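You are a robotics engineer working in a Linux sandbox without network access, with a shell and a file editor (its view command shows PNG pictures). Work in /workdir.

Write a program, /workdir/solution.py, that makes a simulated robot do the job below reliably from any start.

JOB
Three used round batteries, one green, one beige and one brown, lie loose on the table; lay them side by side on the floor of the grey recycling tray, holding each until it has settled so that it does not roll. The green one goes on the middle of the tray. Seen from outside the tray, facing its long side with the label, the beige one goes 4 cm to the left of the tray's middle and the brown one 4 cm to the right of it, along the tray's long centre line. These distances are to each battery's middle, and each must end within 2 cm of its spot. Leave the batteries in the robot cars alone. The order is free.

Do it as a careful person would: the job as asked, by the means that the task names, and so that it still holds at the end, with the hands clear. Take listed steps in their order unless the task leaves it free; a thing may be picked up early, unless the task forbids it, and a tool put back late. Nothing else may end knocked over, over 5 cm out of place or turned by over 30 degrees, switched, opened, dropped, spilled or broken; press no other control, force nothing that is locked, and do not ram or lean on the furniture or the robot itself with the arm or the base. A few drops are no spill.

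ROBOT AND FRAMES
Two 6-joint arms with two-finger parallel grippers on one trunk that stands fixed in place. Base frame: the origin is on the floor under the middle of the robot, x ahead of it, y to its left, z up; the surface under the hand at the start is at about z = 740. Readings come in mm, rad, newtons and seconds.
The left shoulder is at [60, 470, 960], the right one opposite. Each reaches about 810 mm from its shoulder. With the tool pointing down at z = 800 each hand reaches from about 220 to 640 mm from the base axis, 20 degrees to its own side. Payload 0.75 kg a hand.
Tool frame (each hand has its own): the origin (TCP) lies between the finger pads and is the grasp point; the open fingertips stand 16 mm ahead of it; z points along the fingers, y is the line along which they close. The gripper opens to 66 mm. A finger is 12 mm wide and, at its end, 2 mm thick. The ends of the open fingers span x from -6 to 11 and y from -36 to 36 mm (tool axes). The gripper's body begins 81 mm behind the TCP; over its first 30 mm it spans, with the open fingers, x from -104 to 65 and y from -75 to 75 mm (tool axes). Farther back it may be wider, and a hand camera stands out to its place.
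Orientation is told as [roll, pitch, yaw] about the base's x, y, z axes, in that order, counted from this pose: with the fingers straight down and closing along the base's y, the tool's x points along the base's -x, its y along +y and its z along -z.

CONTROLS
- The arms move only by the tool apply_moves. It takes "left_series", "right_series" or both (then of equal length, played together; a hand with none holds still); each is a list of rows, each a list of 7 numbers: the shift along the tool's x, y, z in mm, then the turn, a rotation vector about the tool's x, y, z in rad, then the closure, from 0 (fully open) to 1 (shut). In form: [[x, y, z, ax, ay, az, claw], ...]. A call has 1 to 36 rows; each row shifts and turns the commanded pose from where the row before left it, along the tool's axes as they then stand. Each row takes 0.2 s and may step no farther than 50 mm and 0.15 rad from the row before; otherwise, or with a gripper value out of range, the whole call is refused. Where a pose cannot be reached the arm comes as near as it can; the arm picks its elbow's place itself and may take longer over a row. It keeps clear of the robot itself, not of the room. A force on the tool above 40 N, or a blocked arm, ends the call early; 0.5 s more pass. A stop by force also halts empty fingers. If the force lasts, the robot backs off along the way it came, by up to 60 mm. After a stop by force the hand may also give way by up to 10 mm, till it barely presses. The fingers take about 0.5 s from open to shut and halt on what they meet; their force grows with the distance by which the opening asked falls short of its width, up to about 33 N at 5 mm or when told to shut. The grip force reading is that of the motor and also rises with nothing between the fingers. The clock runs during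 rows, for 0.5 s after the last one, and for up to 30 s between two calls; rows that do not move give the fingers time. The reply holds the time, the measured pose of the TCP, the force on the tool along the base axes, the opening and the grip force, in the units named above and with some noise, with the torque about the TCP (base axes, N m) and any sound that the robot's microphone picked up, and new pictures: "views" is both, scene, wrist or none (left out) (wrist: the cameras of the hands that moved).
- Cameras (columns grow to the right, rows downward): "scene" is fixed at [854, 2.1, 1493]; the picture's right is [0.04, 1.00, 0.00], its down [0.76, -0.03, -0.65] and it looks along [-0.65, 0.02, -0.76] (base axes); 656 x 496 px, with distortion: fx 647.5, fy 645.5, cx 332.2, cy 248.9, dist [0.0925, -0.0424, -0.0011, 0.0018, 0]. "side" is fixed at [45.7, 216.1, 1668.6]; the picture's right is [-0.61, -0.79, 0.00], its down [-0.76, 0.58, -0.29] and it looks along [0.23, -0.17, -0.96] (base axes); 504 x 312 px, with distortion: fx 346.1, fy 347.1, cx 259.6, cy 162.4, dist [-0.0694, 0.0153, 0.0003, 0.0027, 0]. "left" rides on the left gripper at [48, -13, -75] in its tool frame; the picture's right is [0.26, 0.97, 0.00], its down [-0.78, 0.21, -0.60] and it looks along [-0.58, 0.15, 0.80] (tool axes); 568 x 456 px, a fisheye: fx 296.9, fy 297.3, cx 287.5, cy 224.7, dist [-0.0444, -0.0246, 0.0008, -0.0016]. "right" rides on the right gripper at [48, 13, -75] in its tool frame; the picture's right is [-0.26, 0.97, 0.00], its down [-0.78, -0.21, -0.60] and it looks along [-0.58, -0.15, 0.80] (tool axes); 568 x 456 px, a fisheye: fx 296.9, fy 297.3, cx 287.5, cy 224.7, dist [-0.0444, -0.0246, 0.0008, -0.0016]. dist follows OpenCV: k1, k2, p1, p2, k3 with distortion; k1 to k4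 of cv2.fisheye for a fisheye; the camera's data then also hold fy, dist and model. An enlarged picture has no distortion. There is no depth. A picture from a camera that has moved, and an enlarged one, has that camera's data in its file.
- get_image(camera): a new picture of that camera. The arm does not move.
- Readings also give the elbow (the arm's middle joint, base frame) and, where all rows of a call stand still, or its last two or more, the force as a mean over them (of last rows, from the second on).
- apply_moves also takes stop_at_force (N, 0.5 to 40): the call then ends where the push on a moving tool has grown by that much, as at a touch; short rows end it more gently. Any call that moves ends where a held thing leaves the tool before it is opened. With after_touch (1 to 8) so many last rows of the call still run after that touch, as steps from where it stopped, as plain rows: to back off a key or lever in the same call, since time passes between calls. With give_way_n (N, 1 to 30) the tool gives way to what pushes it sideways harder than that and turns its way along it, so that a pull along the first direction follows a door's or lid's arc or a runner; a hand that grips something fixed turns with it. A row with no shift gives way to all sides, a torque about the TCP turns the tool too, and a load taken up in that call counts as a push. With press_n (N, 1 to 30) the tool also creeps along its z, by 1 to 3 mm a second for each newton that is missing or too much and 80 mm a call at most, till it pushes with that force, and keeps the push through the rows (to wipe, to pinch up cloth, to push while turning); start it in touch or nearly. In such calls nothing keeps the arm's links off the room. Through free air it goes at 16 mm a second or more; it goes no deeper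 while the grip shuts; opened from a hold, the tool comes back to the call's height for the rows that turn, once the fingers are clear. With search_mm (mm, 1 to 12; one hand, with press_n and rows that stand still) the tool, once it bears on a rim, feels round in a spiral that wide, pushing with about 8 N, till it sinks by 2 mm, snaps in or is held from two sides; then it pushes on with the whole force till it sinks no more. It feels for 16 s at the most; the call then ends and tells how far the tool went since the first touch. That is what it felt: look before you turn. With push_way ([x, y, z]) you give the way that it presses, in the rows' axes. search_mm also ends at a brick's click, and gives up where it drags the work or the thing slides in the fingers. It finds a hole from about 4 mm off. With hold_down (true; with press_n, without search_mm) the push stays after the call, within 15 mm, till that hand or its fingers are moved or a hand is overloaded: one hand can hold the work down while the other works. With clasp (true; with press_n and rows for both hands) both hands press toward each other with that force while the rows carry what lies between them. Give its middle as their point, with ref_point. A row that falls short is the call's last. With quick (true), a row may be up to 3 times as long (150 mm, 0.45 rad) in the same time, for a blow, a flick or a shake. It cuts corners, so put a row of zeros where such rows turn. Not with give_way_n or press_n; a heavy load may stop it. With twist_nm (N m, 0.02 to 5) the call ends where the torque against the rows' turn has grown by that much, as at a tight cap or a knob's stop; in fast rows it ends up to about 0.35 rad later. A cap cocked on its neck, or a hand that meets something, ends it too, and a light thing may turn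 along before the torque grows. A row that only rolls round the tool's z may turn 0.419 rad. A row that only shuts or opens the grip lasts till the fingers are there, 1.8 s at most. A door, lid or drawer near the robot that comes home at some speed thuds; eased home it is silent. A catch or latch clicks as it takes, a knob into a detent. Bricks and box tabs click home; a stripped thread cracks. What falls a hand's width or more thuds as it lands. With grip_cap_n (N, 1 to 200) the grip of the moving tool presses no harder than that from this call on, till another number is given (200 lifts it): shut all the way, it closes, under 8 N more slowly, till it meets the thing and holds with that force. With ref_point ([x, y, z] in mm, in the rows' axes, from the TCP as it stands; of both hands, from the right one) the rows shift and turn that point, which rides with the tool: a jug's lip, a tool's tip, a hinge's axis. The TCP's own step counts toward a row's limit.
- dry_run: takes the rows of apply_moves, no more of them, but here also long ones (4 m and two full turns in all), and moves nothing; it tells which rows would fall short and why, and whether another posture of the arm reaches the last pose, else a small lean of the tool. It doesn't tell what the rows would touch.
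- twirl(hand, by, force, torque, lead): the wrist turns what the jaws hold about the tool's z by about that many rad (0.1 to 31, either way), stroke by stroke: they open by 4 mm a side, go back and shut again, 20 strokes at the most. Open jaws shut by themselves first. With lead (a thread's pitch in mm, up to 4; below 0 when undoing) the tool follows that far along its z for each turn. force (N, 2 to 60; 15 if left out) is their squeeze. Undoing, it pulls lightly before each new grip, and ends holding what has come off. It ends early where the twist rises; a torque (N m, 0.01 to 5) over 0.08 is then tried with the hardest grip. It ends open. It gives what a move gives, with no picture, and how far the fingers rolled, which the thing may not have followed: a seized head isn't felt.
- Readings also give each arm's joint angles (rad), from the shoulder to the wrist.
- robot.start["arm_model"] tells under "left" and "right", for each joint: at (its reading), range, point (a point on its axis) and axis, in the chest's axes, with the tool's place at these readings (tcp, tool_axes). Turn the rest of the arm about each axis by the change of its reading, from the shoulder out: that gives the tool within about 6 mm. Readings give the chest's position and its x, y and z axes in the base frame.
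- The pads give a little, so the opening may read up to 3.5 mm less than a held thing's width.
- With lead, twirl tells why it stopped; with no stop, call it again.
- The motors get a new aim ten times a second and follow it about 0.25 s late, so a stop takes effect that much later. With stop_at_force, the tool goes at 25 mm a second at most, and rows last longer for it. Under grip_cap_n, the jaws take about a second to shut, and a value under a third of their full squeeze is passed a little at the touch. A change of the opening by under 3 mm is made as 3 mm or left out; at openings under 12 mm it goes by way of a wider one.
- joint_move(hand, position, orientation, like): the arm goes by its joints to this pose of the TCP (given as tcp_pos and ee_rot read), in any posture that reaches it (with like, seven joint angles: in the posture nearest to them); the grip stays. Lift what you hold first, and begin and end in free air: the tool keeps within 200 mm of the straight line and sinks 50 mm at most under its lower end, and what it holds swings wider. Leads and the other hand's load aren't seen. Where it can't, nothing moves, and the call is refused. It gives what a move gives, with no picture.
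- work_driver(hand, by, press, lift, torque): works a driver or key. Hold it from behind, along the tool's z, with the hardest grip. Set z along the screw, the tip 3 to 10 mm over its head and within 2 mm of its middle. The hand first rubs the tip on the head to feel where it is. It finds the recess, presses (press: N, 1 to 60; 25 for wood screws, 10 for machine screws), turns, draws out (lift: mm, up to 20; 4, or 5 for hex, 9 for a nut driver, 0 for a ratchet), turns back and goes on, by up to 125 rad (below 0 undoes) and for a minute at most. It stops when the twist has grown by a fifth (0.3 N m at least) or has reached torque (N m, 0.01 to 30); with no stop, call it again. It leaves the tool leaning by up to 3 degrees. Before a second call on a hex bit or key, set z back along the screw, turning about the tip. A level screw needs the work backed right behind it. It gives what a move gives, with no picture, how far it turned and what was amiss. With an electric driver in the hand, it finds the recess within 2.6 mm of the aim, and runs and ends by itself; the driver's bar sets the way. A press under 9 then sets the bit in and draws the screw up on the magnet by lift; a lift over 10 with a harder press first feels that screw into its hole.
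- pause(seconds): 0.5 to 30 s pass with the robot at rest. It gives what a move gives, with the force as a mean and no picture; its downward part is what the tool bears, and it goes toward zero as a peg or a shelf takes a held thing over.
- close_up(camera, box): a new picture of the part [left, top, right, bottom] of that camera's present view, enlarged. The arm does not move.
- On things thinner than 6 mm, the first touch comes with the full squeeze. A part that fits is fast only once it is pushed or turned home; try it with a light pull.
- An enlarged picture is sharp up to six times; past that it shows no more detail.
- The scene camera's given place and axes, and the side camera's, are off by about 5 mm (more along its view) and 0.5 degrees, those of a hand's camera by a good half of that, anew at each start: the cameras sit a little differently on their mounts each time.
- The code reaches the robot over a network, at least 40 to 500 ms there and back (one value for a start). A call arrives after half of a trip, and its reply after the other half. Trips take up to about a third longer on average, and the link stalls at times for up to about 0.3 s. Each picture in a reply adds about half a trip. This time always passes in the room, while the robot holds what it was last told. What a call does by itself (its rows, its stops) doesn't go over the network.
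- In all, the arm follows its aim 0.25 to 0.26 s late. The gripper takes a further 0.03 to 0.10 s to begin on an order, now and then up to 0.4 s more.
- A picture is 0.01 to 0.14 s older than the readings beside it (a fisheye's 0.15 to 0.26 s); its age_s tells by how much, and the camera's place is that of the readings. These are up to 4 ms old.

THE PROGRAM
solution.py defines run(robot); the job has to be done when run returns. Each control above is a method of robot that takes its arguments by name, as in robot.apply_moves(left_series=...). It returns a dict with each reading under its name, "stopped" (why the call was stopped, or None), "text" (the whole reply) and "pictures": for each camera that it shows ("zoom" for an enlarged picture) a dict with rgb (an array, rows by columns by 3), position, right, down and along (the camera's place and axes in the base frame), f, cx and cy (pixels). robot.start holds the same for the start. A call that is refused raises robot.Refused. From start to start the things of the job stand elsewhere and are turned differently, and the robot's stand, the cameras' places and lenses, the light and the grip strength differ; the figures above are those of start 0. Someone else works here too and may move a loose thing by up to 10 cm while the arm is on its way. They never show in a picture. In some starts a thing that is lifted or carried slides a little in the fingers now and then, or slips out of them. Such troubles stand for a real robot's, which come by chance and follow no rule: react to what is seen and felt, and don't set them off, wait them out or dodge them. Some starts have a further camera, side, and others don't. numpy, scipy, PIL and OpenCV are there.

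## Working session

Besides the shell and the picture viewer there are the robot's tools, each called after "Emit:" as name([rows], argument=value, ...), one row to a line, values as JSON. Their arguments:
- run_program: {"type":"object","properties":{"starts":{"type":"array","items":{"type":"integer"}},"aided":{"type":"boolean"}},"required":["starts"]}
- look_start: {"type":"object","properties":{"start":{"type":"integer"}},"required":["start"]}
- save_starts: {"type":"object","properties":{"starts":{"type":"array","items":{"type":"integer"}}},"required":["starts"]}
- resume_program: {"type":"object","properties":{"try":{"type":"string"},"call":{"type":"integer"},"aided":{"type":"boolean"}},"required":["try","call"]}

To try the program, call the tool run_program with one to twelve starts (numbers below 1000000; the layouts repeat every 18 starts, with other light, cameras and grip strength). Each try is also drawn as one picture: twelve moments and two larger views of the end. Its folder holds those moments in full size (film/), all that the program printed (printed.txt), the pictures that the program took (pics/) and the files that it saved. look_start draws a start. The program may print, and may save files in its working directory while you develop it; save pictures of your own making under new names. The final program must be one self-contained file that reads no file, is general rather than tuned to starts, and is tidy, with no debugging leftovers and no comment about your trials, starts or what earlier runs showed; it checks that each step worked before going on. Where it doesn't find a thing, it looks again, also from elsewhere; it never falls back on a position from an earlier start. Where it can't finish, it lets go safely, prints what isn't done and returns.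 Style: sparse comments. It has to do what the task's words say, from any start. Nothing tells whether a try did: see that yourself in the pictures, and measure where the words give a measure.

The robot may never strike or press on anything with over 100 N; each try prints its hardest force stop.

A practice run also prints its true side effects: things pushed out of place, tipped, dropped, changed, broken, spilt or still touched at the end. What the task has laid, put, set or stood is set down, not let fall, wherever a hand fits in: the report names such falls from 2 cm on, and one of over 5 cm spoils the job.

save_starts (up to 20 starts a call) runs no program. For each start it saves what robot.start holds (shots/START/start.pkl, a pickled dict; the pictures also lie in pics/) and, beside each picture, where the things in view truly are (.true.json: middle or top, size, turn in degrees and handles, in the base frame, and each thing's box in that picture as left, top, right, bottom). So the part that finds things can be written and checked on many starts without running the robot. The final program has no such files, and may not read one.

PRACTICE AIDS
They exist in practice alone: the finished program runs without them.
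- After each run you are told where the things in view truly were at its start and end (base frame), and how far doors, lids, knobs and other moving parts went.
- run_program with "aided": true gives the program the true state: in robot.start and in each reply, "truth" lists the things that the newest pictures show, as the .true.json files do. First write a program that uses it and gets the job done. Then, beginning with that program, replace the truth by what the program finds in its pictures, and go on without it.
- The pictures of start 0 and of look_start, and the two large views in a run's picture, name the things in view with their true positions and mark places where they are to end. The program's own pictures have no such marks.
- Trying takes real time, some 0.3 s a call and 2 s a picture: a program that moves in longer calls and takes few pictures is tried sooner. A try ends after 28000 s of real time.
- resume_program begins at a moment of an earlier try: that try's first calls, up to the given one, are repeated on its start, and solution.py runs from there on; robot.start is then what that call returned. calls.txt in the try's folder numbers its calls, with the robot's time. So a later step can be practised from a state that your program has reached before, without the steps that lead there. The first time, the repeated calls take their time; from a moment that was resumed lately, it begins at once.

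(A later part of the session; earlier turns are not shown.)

```bash
cd /workdir && md5sum solution.py && cat er.py && python er.py <<'E'
300 327 72 -6 323 82 285 80 361 76
301 386 73 129 382 72 408 41 356 102
302 319 -58 128 321 -61 345 -86 297 -27
303 309 138 -163 300 138 342 148 269 129
304 388 106 -166 392 102 429 113 356 94
305 338 2 40 335 2 307 -22 366 28
306 369 45 64 367 45 343 4 382 79
307 349 39 -172 345 42 390 45 309 37
308 290 31 -105 293 35 298 70 281 -1
309 352 -24 15 353 -24 308 -32 390 -12
310 388 109 -176 393 110 430 112 351 109
311 348 19 -9 349 14 311 29 386 8
E
```

```text
8b8541b97897ec84164f6aec41ad32c6  solution.py
import sys,numpy as np
for ln in sys.stdin:
    v=ln.split()
    if not v: continue
    s,x,y,a,*p=map(float,v);u=np.array([np.cos(np.radians(a)),np.sin(np.radians(a))]);w=np.array([-u[1],u[0]])
    e=[np.array(p[2*i:2*i+2])-[x,y]-k*u for i,k in enumerate((0,-40,40))]
    print(int(s),' '.join(f'{n}({q@u:+.0f},{q@w:+.0f})' for n,q in zip(('green','beige','brown'),e)),'max %.0f'%max(np.hypot(*q) for q in e))
300 green(-5,+10) beige(-3,+4) brown(-7,+8) max 11
301 green(+2,+4) beige(+1,+3) brown(+1,+5) max 5
302 green(-4,+0) beige(+2,-3) brown(-2,-2) max 4
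303 green(+9,-3) beige(+6,+0) brown(+1,-3) max 9
304 green(-3,+5) beige(-1,+3) brown(-6,+4) max 7
305 green(-2,+2) beige(+1,+2) brown(-2,+2) max 3
306 green(-1,+2) beige(-8,+5) brown(-4,+3) max 10
307 green(+4,-4) beige(-1,-0) brown(-0,-4) max 5
308 green(-5,+2) beige(+0,-2) brown(-7,-0) max 7
309 green(+1,-0) beige(-5,+4) brown(-0,+2) max 6
310 green(-5,-1) beige(-2,-0) brown(-3,-3) max 5
311 green(+2,-5) beige(+2,+4) brown(-1,-5) max 5
```

View /workdir/runs/031_start310/film.png

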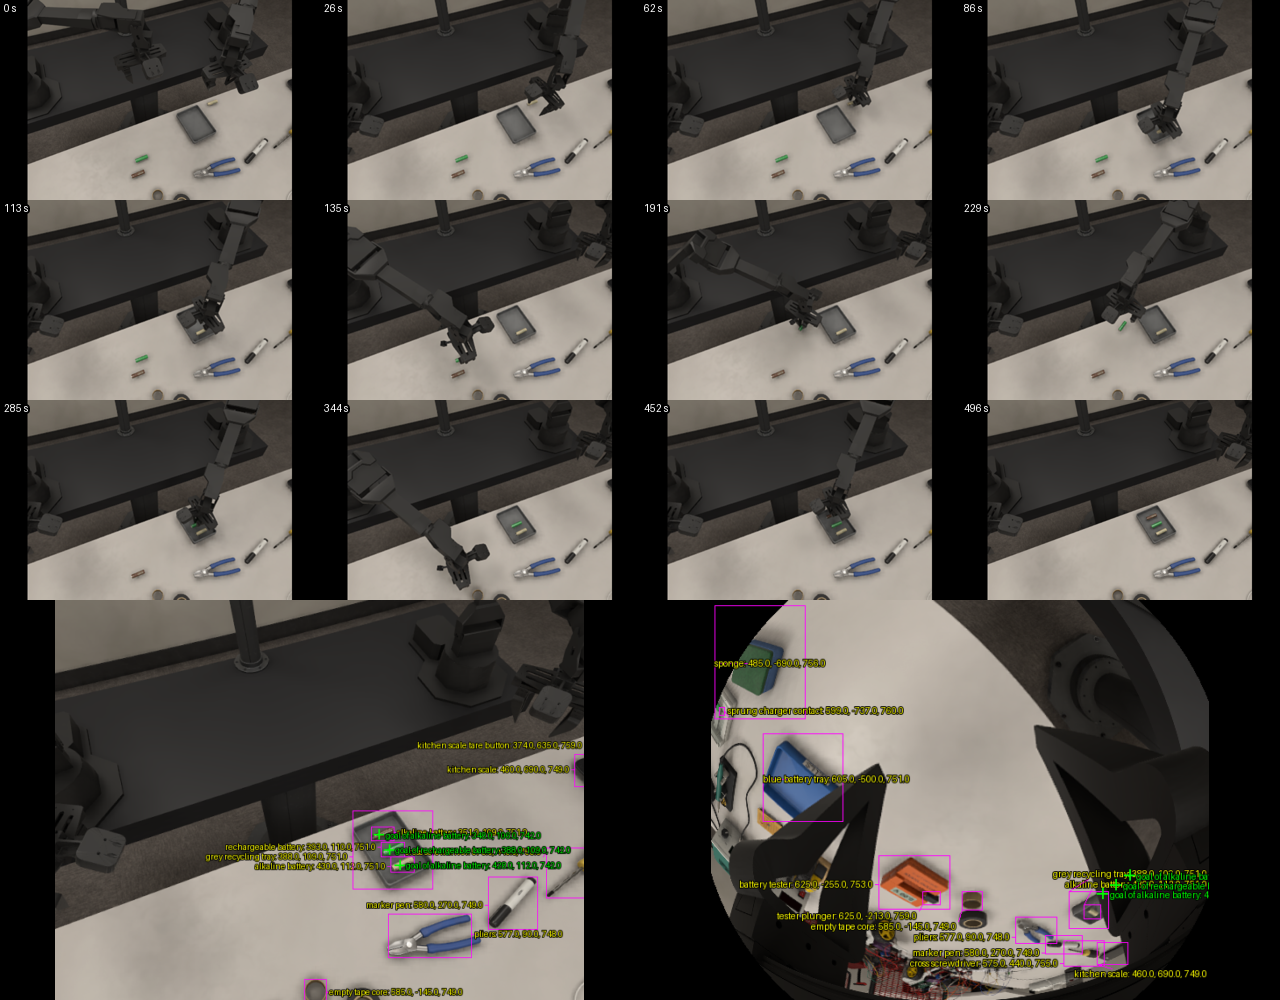

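Emit:
run_program(starts=[312,313,314,315,316,317,318,319,320,321,322,323])

```text
start 312: the program ran to its end; ended at 463 s after 326 calls; force stops 0; side effects: nimh on the floor; picture: runs/032_start312/film.png
truly, at the start (base frame, mm): rechargeable battery middle [354.0, -103.0, 747.0], turned -90.0 degrees; grey recycling tray floor top [342.0, 121.0, 742.0], turned 157.0 degrees; alkaline battery middle [301.0, 325.0, 747.0], turned -90.0 degrees; alkaline battery middle [447.0, 0.0, 747.0], turned -90.0 degrees; marker pen middle [480.0, 350.0, 749.0], turned -70.0 degrees; pliers middle [477.0, 170.0, 748.0], turned -98.0 degrees; empty tape core middle [485.0, -65.0, 749.0], turned -90.0 degrees; grey recycling tray middle [342.0, 121.0, 751.0], turned 157.0 degrees; tester plunger middle [525.0, -133.0, 759.0], slid to -0.0 (shut 0.0, open 8.0); insulating tape middle [540.0, 0.0, 749.0], turned -90.0 degrees; battery tester middle [525.0, -175.0, 753.0], turned -90.0 degrees; cross screwdriver middle [475.0, 520.0, 755.0], turned -78.0 degrees; computer power plug middle [701.0, 312.0, 744.0], turned -54.0 degrees; jumper wire middle [771.0, 327.0, 810.0]; distance sensor middle [743.0, 151.0, 792.0], turned -92.0 degrees; jumper wire middle [752.0, 373.0, 781.0]
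truly, at the end (base frame, mm): grey recycling tray floor top [342.0, 121.0, 742.0], turned 157.0 degrees; alkaline battery middle [387.0, 106.0, 751.0], turned -113.0 degrees; alkaline battery middle [310.0, 138.0, 751.0], turned -113.0 degrees; marker pen middle [480.0, 350.0, 749.0], turned -70.0 degrees; cross screwdriver middle [475.0, 520.0, 755.0], turned -78.0 degrees; blue battery tray middle [505.0, -450.0, 751.0], turned -90.0 degrees; sponge middle [385.0, -640.0, 756.0]; pliers middle [477.0, 170.0, 748.0], turned -98.0 degrees; sprung charger contact middle [499.0, -687.0, 760.0], slid to -0.0 (shut 0.0, open 3.0); grey recycling tray middle [342.0, 121.0, 751.0], turned 157.0 degrees; test wheel middle [655.0, -376.0, 790.0], turned to -0.0 degrees (shut 0.0, open 360.0); battery tester middle [525.0, -175.0, 753.0], turned -90.0 degrees; charger lid middle [524.0, -705.0, 772.0], turned to -0.0 degrees (shut 0.0, open 105.0); battery charger middle [520.0, -705.0, 754.0], turned -90.0 degrees; iron cord middle [633.0, -575.0, 748.0]; practice board middle [660.0, -490.0, 744.0], turned -82.0 degrees
truly, parts that move: tester plunger slides from 0 (shut) to 8 (open) mm: -0 at the start, -0 to -0 on the way, -0 at the end; test wheel turns from 0 (shut) to 360 (open) degrees: -0 at the start, -0 to -0 on the way, -0 at the end; charger lid turns from 0 (shut) to 105 (open) degrees: -0 at the start, -0 to -0 on the way, -0 at the end; upload button slides from 0 (shut) to 1 (open) mm: -0 at the start, -0 to -0 on the way, -0 at the end; drive wheel turns from 0 (shut) to 360 (open) degrees: -0 at the start, -0 to -0 on the way, -0 at the end; sprung charger contact slides from 0 (shut) to 3 (open) mm: -0 at the start, -0 to -0 on the way, -0 at the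 end; kitchen scale tare button slides from 0 (shut) to 2 (open) mm: -0 at the start, -0 to -0 on the way, -0 at the end
Setback: the left arm was stopped: stopped in row 7 (left hand): the held thing left the tool; the commanded pose is now the measured one
Setback: the right arm was stopped: stopped in row 10 (right hand): the held thing left the tool; the commanded pose is now the measured one
Setback: the left arm was stopped: stopped in row 8 (left hand): the held thing left the tool; the commanded pose is now the measured one
Not done: the green battery.
The brown battery lies on its spot.
The beige battery lies on its spot.

start 313: the program ran to its end; ended at 257 s after 168 calls; force stops 0; side effects: none; picture: runs/032_start313/film.png
truly, at the start (base frame, mm): rechargeable battery middle [295.0, -203.0, 747.0], turned -90.0 degrees; grey recycling tray floor top [364.0, 59.0, 742.0], turned 173.0 degrees; alkaline battery middle [358.0, 251.0, 747.0], turned -90.0 degrees; alkaline battery middle [331.0, -63.0, 747.0], turned -90.0 degrees; empty tape core middle [498.0, -155.0, 749.0], turned -90.0 degrees; tester plunger middle [538.0, -223.0, 759.0], slid to -0.0 (shut 0.0, open 8.0); insulating tape middle [553.0, -90.0, 749.0], turned -90.0 degrees; marker pen middle [493.0, 260.0, 749.0], turned -70.0 degrees; battery tester middle [538.0, -265.0, 753.0], turned -90.0 degrees; grey recycling tray middle [364.0, 59.0, 751.0], turned 173.0 degrees; pliers middle [490.0, 80.0, 748.0], turned -98.0 degrees; cross screwdriver middle [488.0, 430.0, 755.0], turned -78.0 degrees; blue battery tray middle [555.0, -450.0, 751.0], turned -90.0 degrees; test wheel middle [705.0, -376.0, 790.0], turned to -0.0 degrees (shut 0.0,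 open 360.0); drive wheel middle [781.0, -139.0, 773.0], turned to -0.0 degrees (shut 0.0, open 360.0); motor test rig middle [725.0, -350.0, 770.0], turned -90.0 degrees
truly, at the end (base frame, mm): rechargeable battery middle [359.0, 63.0, 751.0], turned -98.0 degrees; grey recycling tray floor top [363.0, 60.0, 742.0], turned 173.0 degrees; alkaline battery middle [408.0, 56.0, 751.0], turned -97.0 degrees; alkaline battery middle [319.0, 65.0, 751.0], turned -96.0 degrees; cross screwdriver middle [488.0, 430.0, 755.0], turned -78.0 degrees; sponge middle [435.0, -640.0, 756.0]; blue battery tray middle [555.0, -450.0, 751.0], turned -90.0 degrees; marker pen middle [493.0, 260.0, 749.0], turned -70.0 degrees; battery tester middle [538.0, -265.0, 753.0], turned -90.0 degrees; tester plunger middle [538.0, -223.0, 759.0], slid to -0.0 (shut 0.0, open 8.0); kitchen scale middle [410.0, 740.0, 749.0], turned -90.0 degrees; sprung charger contact middle [549.0, -687.0, 760.0], slid to -0.0 (shut 0.0, open 3.0); empty tape core middle [498.0, -155.0, 749.0], turned -90.0 degrees; charger lid middle [574.0, -705.0, 772.0], turned to -0.0 degrees (shut 0.0, open 105.0); test wheel middle [705.0, -376.0, 790.0], turned to -0.0 degrees (shut 0.0, open 360.0); battery charger middle [570.0, -705.0, 754.0], turned -90.0 degrees
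truly, parts that move: tester plunger slides from 0 (shut) to 8 (open) mm: -0 at the start, -0 to -0 on the way, -0 at the end; test wheel turns from 0 (shut) to 360 (open) degrees: -0 at the start, -0 to -0 on the way, -0 at the end; drive wheel turns from 0 (shut) to 360 (open) degrees: -0 at the start, -0 to -0 on the way, -0 at the end; kitchen scale tare button slides from 0 (shut) to 2 (open) mm: -0 at the start, -0 to -0 on the way, -0 at the end; charger lid turns from 0 (shut) to 105 (open) degrees: -0 at the start, -0 to -0 on the way, -0 at the end; sprung charger contact slides from 0 (shut) to 3 (open) mm: -0 at the start, -0 to -0 on the way, -0 at the end
The green battery lies on its spot.
The brown battery lies on its spot.
The beige battery lies on its spot.

start 314: the program ran to its end; ended at 404 s after 232 calls; force stops 0; side effects: none; picture: runs/032_start314/film.png
truly, at the start (base frame, mm): rechargeable battery middle [265.0, -183.0, 747.0], turned -90.0 degrees; grey recycling tray floor top [341.0, 168.0, 742.0], turned 5.0 degrees; alkaline battery middle [241.0, 239.0, 747.0], turned -90.0 degrees; alkaline battery middle [345.0, -107.0, 747.0], turned -90.0 degrees; grey recycling tray middle [341.0, 168.0, 751.0], turned 5.0 degrees; pliers middle [477.0, 169.0, 748.0], turned -98.0 degrees; marker pen middle [480.0, 349.0, 749.0], turned -70.0 degrees; empty tape core middle [485.0, -66.0, 749.0], turned -90.0 degrees; insulating tape middle [540.0, -1.0, 749.0], turned -90.0 degrees; tester plunger middle [525.0, -134.0, 759.0], slid to -0.0 (shut 0.0, open 8.0); cross screwdriver middle [475.0, 519.0, 755.0], turned -78.0 degrees; battery tester middle [525.0, -176.0, 753.0], turned -90.0 degrees;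 computer power plug middle [701.0, 312.0, 744.0], turned -54.0 degrees; distance sensor middle [743.0, 151.0, 792.0], turned -92.0 degrees; jumper wire middle [771.0, 327.0, 810.0]; jumper wire middle [752.0, 373.0, 781.0]
truly, at the end (base frame, mm): rechargeable battery middle [349.0, 165.0, 751.0], turned -86.0 degrees; grey recycling tray floor top [342.0, 168.0, 742.0], turned 5.0 degrees; alkaline battery middle [309.0, 163.0, 751.0], turned -86.0 degrees; alkaline battery middle [389.0, 164.0, 751.0], turned -86.0 degrees; cross screwdriver middle [475.0, 519.0, 755.0], turned -78.0 degrees; marker pen middle [480.0, 349.0, 749.0], turned -70.0 degrees; blue battery tray middle [505.0, -450.0, 751.0], turned -90.0 degrees; sponge middle [385.0, -640.0, 756.0]; grey recycling tray middle [342.0, 168.0, 751.0], turned 5.0 degrees; pliers middle [477.0, 169.0, 748.0], turned -98.0 degrees; sprung charger contact middle [499.0, -687.0, 760.0], slid to -0.0 (shut 0.0, open 3.0); test wheel middle [655.0, -376.0, 790.0], turned to -0.0 degrees (shut 0.0, open 360.0); battery tester middle [525.0, -176.0, 753.0], turned -90.0 degrees; charger lid middle [524.0, -705.0, 772.0], turned to -0.0 degrees (shut 0.0, open 105.0); battery charger middle [520.0, -705.0, 754.0], turned -90.0 degrees; iron cord middle [633.0, -575.0, 748.0]
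truly, parts that move: tester plunger slides from 0 (shut) to 8 (open) mm: -0 at the start, -0 to -0 on the way, -0 at the end; kitchen scale tare button slides from 0 (shut) to 2 (open) mm: -0 at the start, -0 to -0 on the way, -0 at the end; test wheel turns from 0 (shut) to 360 (open) degrees: -0 at the start, -0 to -0 on the way, -0 at the end; charger lid turns from 0 (shut) to 105 (open) degrees: -0 at the start, -0 to -0 on the way, -0 at the end; drive wheel turns from 0 (shut) to 360 (open) degrees: -0 at the start, -0 to -0 on the way, -0 at the end; sprung charger contact slides from 0 (shut) to 3 (open) mm: -0 at the start, -0 to -0 on the way, -0 at the end
The green battery lies on its spot.
The brown battery lies on its spot.
The beige battery lies on its spot.

start 315: the program ran to its end; ended at 439 s after 272 calls; force stops 0; side effects: none; picture: runs/032_start315/film.png
truly, at the start (base frame, mm): rechargeable battery middle [439.0, -106.0, 747.0], turned -90.0 degrees; grey recycling tray floor top [349.0, 135.0, 742.0], turned 104.0 degrees; alkaline battery middle [286.0, 272.0, 747.0], turned -90.0 degrees; alkaline battery middle [361.0, -154.0, 747.0], turned -90.0 degrees; sponge middle [435.0, -590.0, 756.0]; marker pen middle [478.0, 310.0, 749.0], turned -70.0 degrees; pliers middle [475.0, 130.0, 748.0], turned -98.0 degrees; grey recycling tray middle [349.0, 135.0, 751.0], turned 104.0 degrees; charger lid middle [574.0, -655.0, 772.0], turned to -0.0 degrees (shut 0.0, open 105.0); battery charger middle [570.0, -655.0, 754.0], turned -90.0 degrees; long socket rail switch middle [596.0, -790.0, 784.0], turned to 12.0 degrees (shut -12.0, open 12.0); cross screwdriver middle [473.0, 480.0, 755.0], turned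 -78.0 degrees; charger cord middle [664.0, -733.0, 793.0]; insulating tape middle [538.0, -40.0, 749.0], turned -90.0 degrees; charger plug middle [672.0, -790.0, 791.0], turned -90.0 degrees; blue battery tray middle [555.0, -400.0, 751.0], turned -90.0 degrees
truly, at the end (base frame, mm): rechargeable battery middle [350.0, 131.0, 751.0], turned 14.0 degrees; grey recycling tray floor top [350.0, 134.0, 742.0], turned 104.0 degrees; alkaline battery middle [359.0, 97.0, 751.0], turned 12.0 degrees; alkaline battery middle [339.0, 174.0, 751.0], turned 15.0 degrees; cross screwdriver middle [473.0, 480.0, 755.0], turned -78.0 degrees; sponge middle [435.0, -590.0, 756.0]; marker pen middle [478.0, 310.0, 749.0], turned -70.0 degrees; blue battery tray middle [555.0, -400.0, 751.0], turned -90.0 degrees; battery tester middle [523.0, -215.0, 753.0], turned -90.0 degrees; grey recycling tray middle [350.0, 134.0, 751.0], turned 104.0 degrees; sprung charger contact middle [549.0, -637.0, 760.0], slid to -0.0 (shut 0.0, open 3.0); kitchen scale tare button middle [324.0, 735.0, 759.0], slid to -0.0 (shut 0.0, open 2.0); tester plunger middle [523.0, -173.0, 759.0], slid to -0.0 (shut 0.0, open 8.0); pliers middle [475.0, 130.0, 748.0], turned -98.0 degrees; charger lid middle [574.0, -655.0, 772.0], turned to -0.0 degrees (shut 0.0, open 105.0); battery charger middle [570.0, -655.0, 754.0], turned -90.0 degrees
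truly, parts that move: charger lid turns from 0 (shut) to 105 (open) degrees: -0 at the start, -0 to -0 on the way, -0 at the end; long socket rail switch turns from -12 (shut) to 12 (open) degrees: 12 at the start, 12 to 12 on the way, 12 at the end; kitchen scale tare button slides from 0 (shut) to 2 (open) mm: -0 at the start, -0 to -0 on the way, -0 at the end; tester plunger slides from 0 (shut) to 8 (open) mm: -0 at the start, -0 to -0 on the way, -0 at the end; test wheel turns from 0 (shut) to 360 (open) degrees: -0 at the start, -0 to -0 on the way, -0 at the end; drive wheel turns from 0 (shut) to 360 (open) degrees: -0 at the start, -0 to -0 on the way, -0 at the end; sprung charger contact slides from 0 (shut) to 3 (open) mm: -0 at the start, -0 to -0 on the way, -0 at the end
The green battery lies on its spot.
The brown battery lies on its spot.
The beige battery lies on its spot.

start 316: the program ran to its end; ended at 274 s after 182 calls; force stops 0; side effects: none; picture: runs/032_start316/film.png
truly, at the start (base frame, mm): rechargeable battery middle [298.0, -141.0, 747.0], turned -90.0 degrees; grey recycling tray floor top [272.0, 65.0, 742.0], turned -177.0 degrees; alkaline battery middle [319.0, 337.0, 747.0], turned -90.0 degrees; alkaline battery middle [251.0, -70.0, 747.0], turned -90.0 degrees; marker pen middle [416.0, 310.0, 749.0], turned -70.0 degrees; empty tape core middle [421.0, -105.0, 749.0], turned -90.0 degrees; tester plunger middle [461.0, -173.0, 759.0], slid to -0.0 (shut 0.0, open 8.0); cross screwdriver middle [411.0, 480.0, 755.0], turned -77.0 degrees; insulating tape middle [476.0, -40.0, 749.0], turned -90.0 degrees; battery tester middle [461.0, -215.0, 753.0], turned -90.0 degrees; grey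 recycling tray middle [272.0, 65.0, 751.0], turned -177.0 degrees; pliers middle [413.0, 130.0, 748.0], turned -98.0 degrees; computer power plug middle [701.0, 363.0, 744.0], turned -54.0 degrees; jumper wire middle [771.0, 377.0, 810.0]; jumper wire middle [746.0, 411.0, 774.0]; jumper wire middle [752.0, 423.0, 781.0]
truly, at the end (base frame, mm): rechargeable battery middle [272.0, 67.0, 751.0], turned -87.0 degrees; grey recycling tray floor top [273.0, 65.0, 742.0], turned -177.0 degrees; alkaline battery middle [316.0, 78.0, 751.0], turned -88.0 degrees; alkaline battery middle [238.0, 61.0, 751.0], turned -87.0 degrees; cross screwdriver middle [411.0, 480.0, 755.0], turned -77.0 degrees; marker pen middle [416.0, 310.0, 749.0], turned -70.0 degrees; sponge middle [385.0, -590.0, 756.0]; blue battery tray middle [505.0, -400.0, 751.0], turned -90.0 degrees; battery tester middle [461.0, -215.0, 753.0], turned -90.0 degrees; sprung charger contact middle [499.0, -637.0, 760.0], slid to -0.0 (shut 0.0, open 3.0); charger lid middle [524.0, -655.0, 772.0], turned to -0.0 degrees (shut 0.0, open 105.0); tester plunger middle [461.0, -173.0, 759.0], slid to -0.0 (shut 0.0, open 8.0); battery charger middle [520.0, -655.0, 754.0], turned -90.0 degrees; pliers middle [413.0, 130.0, 748.0], turned -98.0 degrees; kitchen scale tare button middle [274.0, 735.0, 759.0], slid to -0.0 (shut 0.0, open 2.0); iron cord middle [633.0, -525.0, 748.0]
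truly, parts that move: tester plunger slides from 0 (shut) to 8 (open) mm: -0 at the start, -0 to -0 on the way, -0 at the end; kitchen scale tare button slides from 0 (shut) to 2 (open) mm: -0 at the start, -0 to -0 on the way, -0 at the end; charger lid turns from 0 (shut) to 105 (open) degrees: -0 at the start, -0 to -0 on the way, -0 at the end; test wheel turns from 0 (shut) to 360 (open) degrees: -0 at the start, -0 to -0 on the way, -0 at the end; sprung charger contact slides from 0 (shut) to 3 (open) mm: -0 at the start, -0 to -0 on the way, -0 at the end
The green battery lies on its spot.
The brown battery lies on its spot.
The beige battery lies on its spot.

start 317: the program ran to its end; ended at 479 s after 285 calls; force stops 0; side effects: none; picture: runs/032_start317/film.png
truly, at the start (base frame, mm): rechargeable battery middle [371.0, -68.0, 747.0], turned -90.0 degrees; grey recycling tray floor top [419.0, 99.0, 742.0], turned 133.0 degrees; alkaline battery middle [414.0, 382.0, 747.0], turned -90.0 degrees; alkaline battery middle [523.0, -76.0, 747.0], turned -90.0 degrees; empty tape core middle [570.0, -155.0, 749.0], turned -90.0 degrees; marker pen middle [565.0, 260.0, 749.0], turned -70.0 degrees; tester plunger middle [610.0, -223.0, 759.0], slid to -0.0 (shut 0.0, open 8.0); grey recycling tray middle [419.0, 99.0, 751.0], turned 133.0 degrees; insulating tape middle [625.0, -90.0, 749.0], turned -90.0 degrees; cross screwdriver middle [560.0, 430.0, 755.0], turned -78.0 degrees; battery tester middle [610.0, -265.0, 753.0], turned -90.0 degrees; pliers middle [562.0, 80.0, 748.0], turned -98.0 degrees; blue battery tray middle [555.0, -450.0, 751.0], turned -90.0 degrees; computer power plug middle [751.0, 312.0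, 744.0], turned -54.0 degrees; drive wheel middle [781.0, -139.0, 773.0], turned to -0.0 degrees (shut 0.0, open 360.0); jumper wire middle [800.0, -100.0, 809.0]
truly, at the end (base frame, mm): rechargeable battery middle [421.0, 99.0, 751.0], turned 43.0 degrees; grey recycling tray floor top [420.0, 98.0, 742.0], turned 133.0 degrees; alkaline battery middle [449.0, 73.0, 751.0], turned 44.0 degrees; alkaline battery middle [400.0, 127.0, 751.0], turned 44.0 degrees; cross screwdriver middle [560.0, 430.0, 755.0], turned -78.0 degrees; sponge middle [435.0, -640.0, 756.0]; blue battery tray middle [555.0, -450.0, 751.0], turned -90.0 degrees; marker pen middle [565.0, 260.0, 749.0], turned -70.0 degrees; kitchen scale middle [410.0, 740.0, 749.0], turned -90.0 degrees; battery tester middle [610.0, -265.0, 753.0], turned -90.0 degrees; sprung charger contact middle [549.0, -687.0, 760.0], slid to -0.0 (shut 0.0, open 3.0); grey recycling tray middle [420.0, 98.0, 751.0], turned 133.0 degrees; tester plunger middle [610.0, -223.0, 759.0], slid to -0.0 (shut 0.0, open 8.0); charger lid middle [574.0, -705.0, 772.0], turned to -0.0 degrees (shut 0.0, open 105.0); test wheel middle [705.0, -376.0, 790.0], turned to -0.0 degrees (shut 0.0, open 360.0); battery charger middle [570.0, -705.0, 754.0], turned -90.0 degrees
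truly, parts that move: tester plunger slides from 0 (shut) to 8 (open) mm: -0 at the start, -0 to -0 on the way, -0 at the end; drive wheel turns from 0 (shut) to 360 (open) degrees: -0 at the start, -0 to -0 on the way, -0 at the end; kitchen scale tare button slides from 0 (shut) to 2 (open) mm: -0 at the start, -0 to -0 on the way, -0 at the end; charger lid turns from 0 (shut) to 105 (open) degrees: -0 at the start, -0 to -0 on the way, -0 at the end; test wheel turns from 0 (shut) to 360 (open) degrees: -0 at the start, -0 to -0 on the way, -0 at the end; upload button slides from 0 (shut) to 1 (open) mm: -0 at the start, -0 to -0 on the way, -0 at the end; sprung charger contact slides from 0 (shut) to 3 (open) mm: -0 at the start, -0 to -0 on the way, -0 at the end
Setback: the left arm was stopped: stopped in row 7 (left hand): the held thing left the tool; the commanded pose is now the measured one
Setback: the left arm was stopped: stopped in row 7 (left hand): the held thing left the tool; the commanded pose is now the measured one
Setback: the left arm was stopped: stopped in row 12 (left hand): the held thing left the tool; the commanded pose is now the measured one
The green battery lies on its spot.
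The brown battery lies on its spot.
The beige battery lies on its spot.

start 318: the program ran to its end; ended at 228 s after 153 calls; force stops 0; side effects: none; picture: runs/032_start318/film.png
truly, at the start (base frame, mm): rechargeable battery middle [363.0, -131.0, 747.0], turned -90.0 degrees; grey recycling tray floor top [326.0, 72.0, 742.0], turned -6.0 degrees; alkaline battery middle [411.0, 192.0, 747.0], turned -90.0 degrees; alkaline battery middle [361.0, -213.0, 747.0], turned -90.0 degrees; empty tape core middle [477.0, -155.0, 749.0], turned -90.0 degrees; tester plunger middle [517.0, -223.0, 759.0], slid to -0.0 (shut 0.0, open 8.0); battery tester middle [517.0, -265.0, 753.0], turned -90.0 degrees; insulating tape middle [532.0, -90.0, 749.0], turned -90.0 degrees; grey recycling tray middle [326.0, 72.0, 751.0], turned -6.0 degrees; pliers middle [469.0, 80.0, 748.0], turned -98.0 degrees; marker pen middle [472.0, 260.0, 749.0], turned -70.0 degrees; blue battery tray middle [555.0, -450.0, 751.0], turned -90.0 degrees; test wheel middle [705.0, -376.0, 790.0], turned to -0.0 degrees (shut 0.0, open 360.0); motor test rig middle [725.0, -350.0, 770.0], turned -90.0 degrees; drive wheel middle [781.0, -139.0, 773.0], turned to -0.0 degrees (shut 0.0, open 360.0); jumper wire middle [800.0, -100.0, 809.0]
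truly, at the end (base frame, mm): rechargeable battery middle [317.0, 76.0, 751.0], turned -95.0 degrees; grey recycling tray floor top [326.0, 72.0, 742.0], turned -6.0 degrees; alkaline battery middle [290.0, 76.0, 751.0], turned -96.0 degrees; alkaline battery middle [361.0, 75.0, 751.0], turned -98.0 degrees; cross screwdriver middle [467.0, 430.0, 755.0], turned -78.0 degrees; sponge middle [435.0, -640.0, 756.0]; blue battery tray middle [555.0, -450.0, 751.0], turned -90.0 degrees; marker pen middle [472.0, 260.0, 749.0], turned -70.0 degrees; battery tester middle [517.0, -265.0, 753.0], turned -90.0 degrees; kitchen scale tare button middle [324.0, 685.0, 759.0], slid to -0.0 (shut 0.0, open 2.0); tester plunger middle [517.0, -223.0, 759.0], slid to -0.0 (shut 0.0, open 8.0); empty tape core middle [477.0, -155.0, 749.0], turned -90.0 degrees; sprung charger contact middle [549.0, -687.0, 760.0], slid to -0.0 (shut 0.0, open 3.0); kitchen scale middle [410.0, 740.0, 749.0], turned -90.0 degrees; charger lid middle [574.0, -705.0, 772.0], turned to -0.0 degrees (shut 0.0, open 105.0); battery charger middle [570.0, -705.0, 754.0], turned -90.0 degrees
truly, parts that move: tester plunger slides from 0 (shut) to 8 (open) mm: -0 at the start, -0 to -0 on the way, -0 at the end; test wheel turns from 0 (shut) to 360 (open) degrees: -0 at the start, -0 to -0 on the way, -0 at the end; drive wheel turns from 0 (shut) to 360 (open) degrees: -0 at the start, -0 to -0 on the way, -0 at the end; kitchen scale tare button slides from 0 (shut) to 2 (open) mm: -0 at the start, -0 to -0 on the way, -0 at the end; charger lid turns from 0 (shut) to 105 (open) degrees: -0 at the start, -0 to -0 on the way, -0 at the end; sprung charger contact slides from 0 (shut) to 3 (open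) mm: -0 at the start, -0 to -0 on the way, -0 at the end
The green battery lies on its spot.
The brown battery lies on its spot.
The beige battery lies on its spot.

start 319: the program ran to its end; ended at 349 s after 212 calls; force stops 0; side effects: none; picture: runs/032_start319/film.png
truly, at the start (base frame, mm): rechargeable battery middle [435.0, -147.0, 747.0], turned -90.0 degrees; grey recycling tray floor top [385.0, 73.0, 742.0], turned 129.0 degrees; alkaline battery middle [342.0, 268.0, 747.0], turned -90.0 degrees; alkaline battery middle [511.0, -20.0, 747.0], turned -90.0 degrees; grey recycling tray middle [385.0, 73.0, 751.0], turned 129.0 degrees; pliers middle [579.0, 130.0, 748.0], turned -98.0 degrees; empty tape core middle [587.0, -105.0, 749.0], turned -90.0 degrees; marker pen middle [582.0, 310.0, 749.0], turned -70.0 degrees; tester plunger middle [627.0, -173.0, 759.0], slid to -0.0 (shut 0.0, open 8.0); battery tester middle [627.0, -215.0, 753.0], turned -90.0 degrees; insulating tape middle [642.0, -40.0, 749.0], turned -90.0 degrees; blue battery tray middle [555.0, -400.0, 751.0], turned -90.0 degrees; cross screwdriver middle [577.0, 480.0, 755.0], turned -78.0 degrees
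truly, at the end (base frame, mm): rechargeable battery middle [391.0, 74.0, 751.0], turned -141.0 degrees; grey recycling tray floor top [386.0, 73.0, 742.0], turned 129.0 degrees; alkaline battery middle [409.0, 40.0, 751.0], turned 39.0 degrees; alkaline battery middle [362.0, 102.0, 751.0], turned -142.0 degrees; sponge middle [435.0, -590.0, 756.0]; blue battery tray middle [555.0, -400.0, 751.0], turned -90.0 degrees; cross screwdriver middle [577.0, 480.0, 755.0], turned -78.0 degrees; marker pen middle [582.0, 310.0, 749.0], turned -70.0 degrees; sprung charger contact middle [549.0, -637.0, 760.0], slid to -0.0 (shut 0.0, open 3.0); kitchen scale tare button middle [324.0, 735.0, 759.0], slid to -0.0 (shut 0.0, open 2.0); charger lid middle [574.0, -655.0, 772.0], turned to -0.0 degrees (shut 0.0, open 105.0); battery charger middle [570.0, -655.0, 754.0], turned -90.0 degrees; iron cord middle [683.0, -525.0, 748.0]; grey recycling tray middle [386.0, 73.0, 751.0], turned 129.0 degrees; battery tester middle [627.0, -215.0, 753.0], turned -90.0 degrees; kitchen scale middle [410.0, 790.0, 749.0], turned -90.0 degrees
truly, parts that move: tester plunger slides from 0 (shut) to 8 (open) mm: -0 at the start, -0 to -0 on the way, -0 at the end; kitchen scale tare button slides from 0 (shut) to 2 (open) mm: -0 at the start, -0 to -0 on the way, -0 at the end; test wheel turns from 0 (shut) to 360 (open) degrees: -0 at the start, -0 to -0 on the way, -0 at the end; charger lid turns from 0 (shut) to 105 (open) degrees: -0 at the start, -0 to -0 on the way, -0 at the end; drive wheel turns from 0 (shut) to 360 (open) degrees: -0 at the start, -0 to -0 on the way, -0 at the end; sprung charger contact slides from 0 (shut) to 3 (open) mm: -0 at the start, -0 to -0 on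 the way, -0 at the end
The green battery lies on its spot.
The brown battery lies on its spot.
The beige battery lies on its spot.

start 320: the program ran to its end; ended at 415 s after 240 calls; force stops 0; side effects: none; picture: runs/032_start320/film.png
truly, at the start (base frame, mm): rechargeable battery middle [304.0, -241.0, 747.0], turned -90.0 degrees; grey recycling tray floor top [318.0, -59.0, 742.0], turned 127.0 degrees; alkaline battery middle [412.0, 126.0, 747.0], turned -90.0 degrees; alkaline battery middle [376.0, -328.0, 747.0], turned -90.0 degrees; grey recycling tray middle [318.0, -59.0, 751.0], turned 127.0 degrees; tester plunger middle [525.0, -323.0, 759.0], slid to -0.0 (shut 0.0, open 8.0); empty tape core middle [485.0, -255.0, 749.0], turned -90.0 degrees; pliers middle [477.0, -20.0, 748.0], turned -98.0 degrees; battery tester middle [525.0, -365.0, 753.0], turned -90.0 degrees; marker pen middle [480.0, 160.0, 749.0], turned -70.0 degrees; insulating tape middle [540.0, -190.0, 749.0], turned -90.0 degrees; blue battery tray middle [505.0, -500.0, 751.0], turned -90.0 degrees; test wheel middle [655.0, -426.0, 790.0], turned to -0.0 degrees (shut 0.0, open 360.0); motor test rig middle [675.0, -400.0, 770.0], turned -90.0 degrees; cross screwdriver middle [475.0, 330.0, 755.0], turned -78.0 degrees; jumper wire middle [771.0, -175.0, 861.0]
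truly, at the end (base frame, mm): rechargeable battery middle [318.0, -61.0, 751.0], turned -143.0 degrees; grey recycling tray floor top [318.0, -58.0, 742.0], turned 128.0 degrees; alkaline battery middle [339.0, -91.0, 751.0], turned -142.0 degrees; alkaline battery middle [289.0, -33.0, 751.0], turned -142.0 degrees; cross screwdriver middle [475.0, 330.0, 755.0], turned -78.0 degrees; blue battery tray middle [505.0, -500.0, 751.0], turned -90.0 degrees; battery tester middle [525.0, -365.0, 753.0], turned -90.0 degrees; kitchen scale tare button middle [274.0, 635.0, 759.0], slid to -0.0 (shut 0.0, open 2.0); tester plunger middle [525.0, -323.0, 759.0], slid to -0.0 (shut 0.0, open 8.0); empty tape core middle [485.0, -255.0, 749.0], turned -90.0 degrees; sponge middle [385.0, -690.0, 756.0]; kitchen scale middle [360.0, 690.0, 749.0], turned -90.0 degrees; test wheel middle [655.0, -426.0, 790.0], turned to -0.0 degrees (shut 0.0, open 360.0); marker pen middle [480.0, 160.0, 749.0], turned -70.0 degrees; insulating tape middle [540.0, -190.0, 749.0], turned -90.0 degrees; motor test rig middle [675.0, -400.0, 770.0], turned -90.0 degrees
truly, parts that move: tester plunger slides from 0 (shut) to 8 (open) mm: -0 at the start, -0 to -0 on the way, -0 at the end; test wheel turns from 0 (shut) to 360 (open) degrees: -0 at the start, -0 to -0 on the way, -0 at the end; kitchen scale tare button slides from 0 (shut) to 2 (open) mm: -0 at the start, -0 to -0 on the way, -0 at the end; drive wheel turns from 0 (shut) to 360 (open) degrees: -0 at the start, -0 to -0 on the way, -0 at the end
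The green battery lies on its spot.
The brown battery lies on its spot.
The beige battery lies on its spot.

start 321: the program ran to its end; ended at 299 s after 199 calls; force stops 0; side effects: none; picture: runs/032_start321/film.png
truly, at the start (base frame, mm): rechargeable battery middle [343.0, -57.0, 747.0], turned -90.0 degrees; grey recycling tray floor top [308.0, 139.0, 742.0], turned -163.0 degrees; alkaline battery middle [361.0, 387.0, 747.0], turned -90.0 degrees; alkaline battery middle [386.0, -36.0, 747.0], turned -90.0 degrees; marker pen middle [479.0, 310.0, 749.0], turned -70.0 degrees; cross screwdriver middle [474.0, 480.0, 755.0], turned -78.0 degrees; grey recycling tray middle [308.0, 139.0, 751.0], turned -163.0 degrees; pliers middle [476.0, 130.0, 748.0], turned -98.0 degrees; empty tape core middle [484.0, -105.0, 749.0], turned -90.0 degrees; insulating tape middle [539.0, -40.0, 749.0], turned -90.0 degrees; tester plunger middle [524.0, -173.0, 759.0], slid to -0.0 (shut 0.0, open 8.0); battery tester middle [524.0, -215.0, 753.0], turned -90.0 degrees; kitchen scale tare button middle [324.0, 735.0, 759.0], slid to -0.0 (shut 0.0, open 2.0); computer power plug middle [751.0, 362.0, 744.0], turned -54.0 degrees
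truly, at the end (base frame, mm): rechargeable battery middle [308.0, 142.0, 751.0], turned -73.0 degrees; grey recycling tray floor top [308.0, 139.0, 742.0], turned -163.0 degrees; alkaline battery middle [345.0, 152.0, 751.0], turned -74.0 degrees; alkaline battery middle [267.0, 134.0, 751.0], turned -76.0 degrees; cross screwdriver middle [474.0, 480.0, 755.0], turned -78.0 degrees; sponge middle [435.0, -590.0, 756.0]; marker pen middle [479.0, 310.0, 749.0], turned -70.0 degrees; blue battery tray middle [555.0, -400.0, 751.0], turned -90.0 degrees; battery tester middle [524.0, -215.0, 753.0], turned -90.0 degrees; grey recycling tray middle [308.0, 139.0, 751.0], turned -163.0 degrees; sprung charger contact middle [549.0, -637.0, 760.0], slid to -0.0 (shut 0.0, open 3.0); kitchen scale tare button middle [324.0, 735.0, 759.0], slid to -0.0 (shut 0.0, open 2.0); tester plunger middle [524.0, -173.0, 759.0], slid to -0.0 (shut 0.0, open 8.0); charger lid middle [574.0, -655.0, 772.0], turned to -0.0 degrees (shut 0.0, open 105.0); pliers middle [476.0, 130.0, 748.0], turned -98.0 degrees; battery charger middle [570.0, -655.0, 754.0], turned -90.0 degrees
truly, parts that move: tester plunger slides from 0 (shut) to 8 (open) mm: -0 at the start, -0 to -0 on the way, -0 at the end; kitchen scale tare button slides from 0 (shut) to 2 (open) mm: -0 at the start, -0 to -0 on the way, -0 at the end; test wheel turns from 0 (shut) to 360 (open) degrees: -0 at the start, -0 to -0 on the way, -0 at the end; charger lid turns from 0 (shut) to 105 (open) degrees: -0 at the start, -0 to -0 on the way, -0 at the end; drive wheel turns from 0 (shut) to 360 (open) degrees: -0 at the start, -0 to -0 on the way, -0 at the end; sprung charger contact slides from 0 (shut) to 3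 (open) mm: -0 at the start, -0 to -0 on the way, -0 at the end
The green battery lies on its spot.
The brown battery lies on its spot.
The beige battery lies on its spot.

start 322: the program ran to its end; ended at 259 s after 176 calls; force stops 0; side effects: none; picture: runs/032_start322/film.png
truly, at the start (base frame, mm): rechargeable battery middle [365.0, -78.0, 747.0], turned -90.0 degrees; grey recycling tray floor top [388.0, 107.0, 742.0], turned -166.0 degrees; alkaline battery middle [288.0, 444.0, 747.0], turned -90.0 degrees; alkaline battery middle [405.0, -38.0, 747.0], turned -90.0 degrees; grey recycling tray middle [388.0, 107.0, 751.0], turned -166.0 degrees; pliers middle [527.0, 198.0, 748.0], turned -98.0 degrees; empty tape core middle [535.0, -37.0, 749.0], turned -90.0 degrees; marker pen middle [530.0, 378.0, 749.0], turned -70.0 degrees; tester plunger middle [575.0, -105.0, 759.0], slid to -0.0 (shut 0.0, open 8.0); battery tester middle [575.0, -147.0, 753.0], turned -90.0 degrees; insulating tape middle [590.0, 28.0, 749.0], turned -90.0 degrees; cross screwdriver middle [525.0, 548.0, 755.0], turned -78.0 degrees
truly, at the end (base frame, mm): rechargeable battery middle [387.0, 99.0, 751.0], turned -77.0 degrees; grey recycling tray floor top [388.0, 106.0, 742.0], turned -166.0 degrees; alkaline battery middle [424.0, 117.0, 751.0], turned -76.0 degrees; alkaline battery middle [347.0, 96.0, 751.0], turned -76.0 degrees; sponge middle [435.0, -590.0, 756.0]; marker pen middle [530.0, 378.0, 749.0], turned -70.0 degrees; cross screwdriver middle [525.0, 548.0, 755.0], turned -78.0 degrees; blue battery tray middle [555.0, -400.0, 751.0], turned -90.0 degrees; pliers middle [527.0, 198.0, 748.0], turned -98.0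 degrees; sprung charger contact middle [549.0, -637.0, 760.0], slid to -0.0 (shut 0.0, open 3.0); kitchen scale tare button middle [324.0, 735.0, 759.0], slid to -0.0 (shut 0.0, open 2.0); charger lid middle [574.0, -655.0, 772.0], turned to -0.0 degrees (shut 0.0, open 105.0); battery charger middle [570.0, -655.0, 754.0], turned -90.0 degrees; grey recycling tray middle [388.0, 106.0, 751.0], turned -166.0 degrees; iron cord middle [683.0, -525.0, 748.0]; kitchen scale middle [410.0, 790.0, 749.0], turned -90.0 degrees
truly, parts that move: tester plunger slides from 0 (shut) to 8 (open) mm: -0 at the start, -0 to -0 on the way, -0 at the end; kitchen scale tare button slides from 0 (shut) to 2 (open) mm: -0 at the start, -0 to -0 on the way, -0 at the end; test wheel turns from 0 (shut) to 360 (open) degrees: -0 at the start, -0 to -0 on the way, -0 at the end; charger lid turns from 0 (shut) to 105 (open) degrees: -0 at the start, -0 to -0 on the way, -0 at the end; drive wheel turns from 0 (shut) to 360 (open) degrees: -0 at the start, -0 to -0 on the way, -0 at the end; sprung charger contact slides from 0 (shut) to 3 (open) mm: -0 at the start, -0 to -0 on the way, -0 at the end
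The green battery lies on its spot.
The brown battery lies on its spot.
The beige battery lies on its spot.

start 323: the program ran to its end; ended at 258 s after 166 calls; force stops 0; side effects: none; picture: runs/032_start323/film.png
truly, at the start (base frame, mm): rechargeable battery middle [270.0, -219.0, 747.0], turned -90.0 degrees; grey recycling tray floor top [337.0, 1.0, 742.0], turned 40.0 degrees; alkaline battery middle [265.0, 287.0, 747.0], turned -90.0 degrees; alkaline battery middle [484.0, -156.0, 747.0], turned -90.0 degrees; empty tape core middle [485.0, -250.0, 749.0], turned -90.0 degrees; insulating tape middle [540.0, -185.0, 749.0], turned -90.0 degrees; tester plunger middle [525.0, -318.0, 759.0], slid to -0.0 (shut 0.0, open 8.0); grey recycling tray middle [337.0, 1.0, 751.0], turned 40.0 degrees; pliers middle [477.0, -15.0, 748.0], turned -98.0 degrees; marker pen middle [480.0, 165.0, 749.0], turned -70.0 degrees; battery tester middle [525.0, -360.0, 753.0], turned -90.0 degrees; cross screwdriver middle [475.0, 335.0, 755.0], turned -78.0 degrees; jumper wire middle [771.0, -175.0, 861.0]; drive wheel middle [731.0, -189.0, 773.0], turned to -0.0 degrees (shut 0.0, open 360.0); test wheel middle [655.0, -426.0, 790.0], turned to -0.0 degrees (shut 0.0, open 360.0); blue battery tray middle [505.0, -500.0, 751.0], turned -90.0 degrees
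truly, at the end (base frame, mm): rechargeable battery middle [333.0, 0.0, 751.0], turned -50.0 degrees; grey recycling tray floor top [333.0, -3.0, 742.0], turned 40.0 degrees; alkaline battery middle [310.0, -26.0, 751.0], turned -50.0 degrees; alkaline battery middle [356.0, 27.0, 751.0], turned -49.0 degrees; cross screwdriver middle [475.0, 335.0, 755.0], turned -78.0 degrees; blue battery tray middle [505.0, -500.0, 751.0], turned -90.0 degrees; kitchen scale tare button middle [274.0, 635.0, 759.0], slid to -0.0 (shut 0.0, open 2.0); battery tester middle [525.0, -360.0, 753.0], turned -90.0 degrees; tester plunger middle [525.0, -318.0, 759.0], slid to -0.0 (shut 0.0, open 8.0); empty tape core middle [485.0, -250.0, 749.0], turned -90.0 degrees; sponge middle [385.0, -690.0, 756.0]; kitchen scale middle [360.0, 690.0, 749.0], turned -90.0 degrees; test wheel middle [655.0, -426.0, 790.0], turned to -0.0 degrees (shut 0.0, open 360.0); marker pen middle [480.0, 165.0, 749.0], turned -70.0 degrees; insulating tape middle [540.0, -185.0, 749.0], turned -90.0 degrees; motor test rig middle [675.0, -400.0, 770.0], turned -90.0 degrees
truly, parts that move: tester plunger slides from 0 (shut) to 8 (open) mm: -0 at the start, -0 to -0 on the way, -0 at the end; drive wheel turns from 0 (shut) to 360 (open) degrees: -0 at the start, -0 to -0 on the way, -0 at the end; test wheel turns from 0 (shut) to 360 (open) degrees: -0 at the start, -0 to -0 on the way, -0 at the end; kitchen scale tare button slides from 0 (shut) to 2 (open) mm: -0 at the start, -0 to -0 on the way, -0 at the end
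The green battery lies on its spot.
The brown battery lies on its spot.
The beige battery lies on its spot.
```

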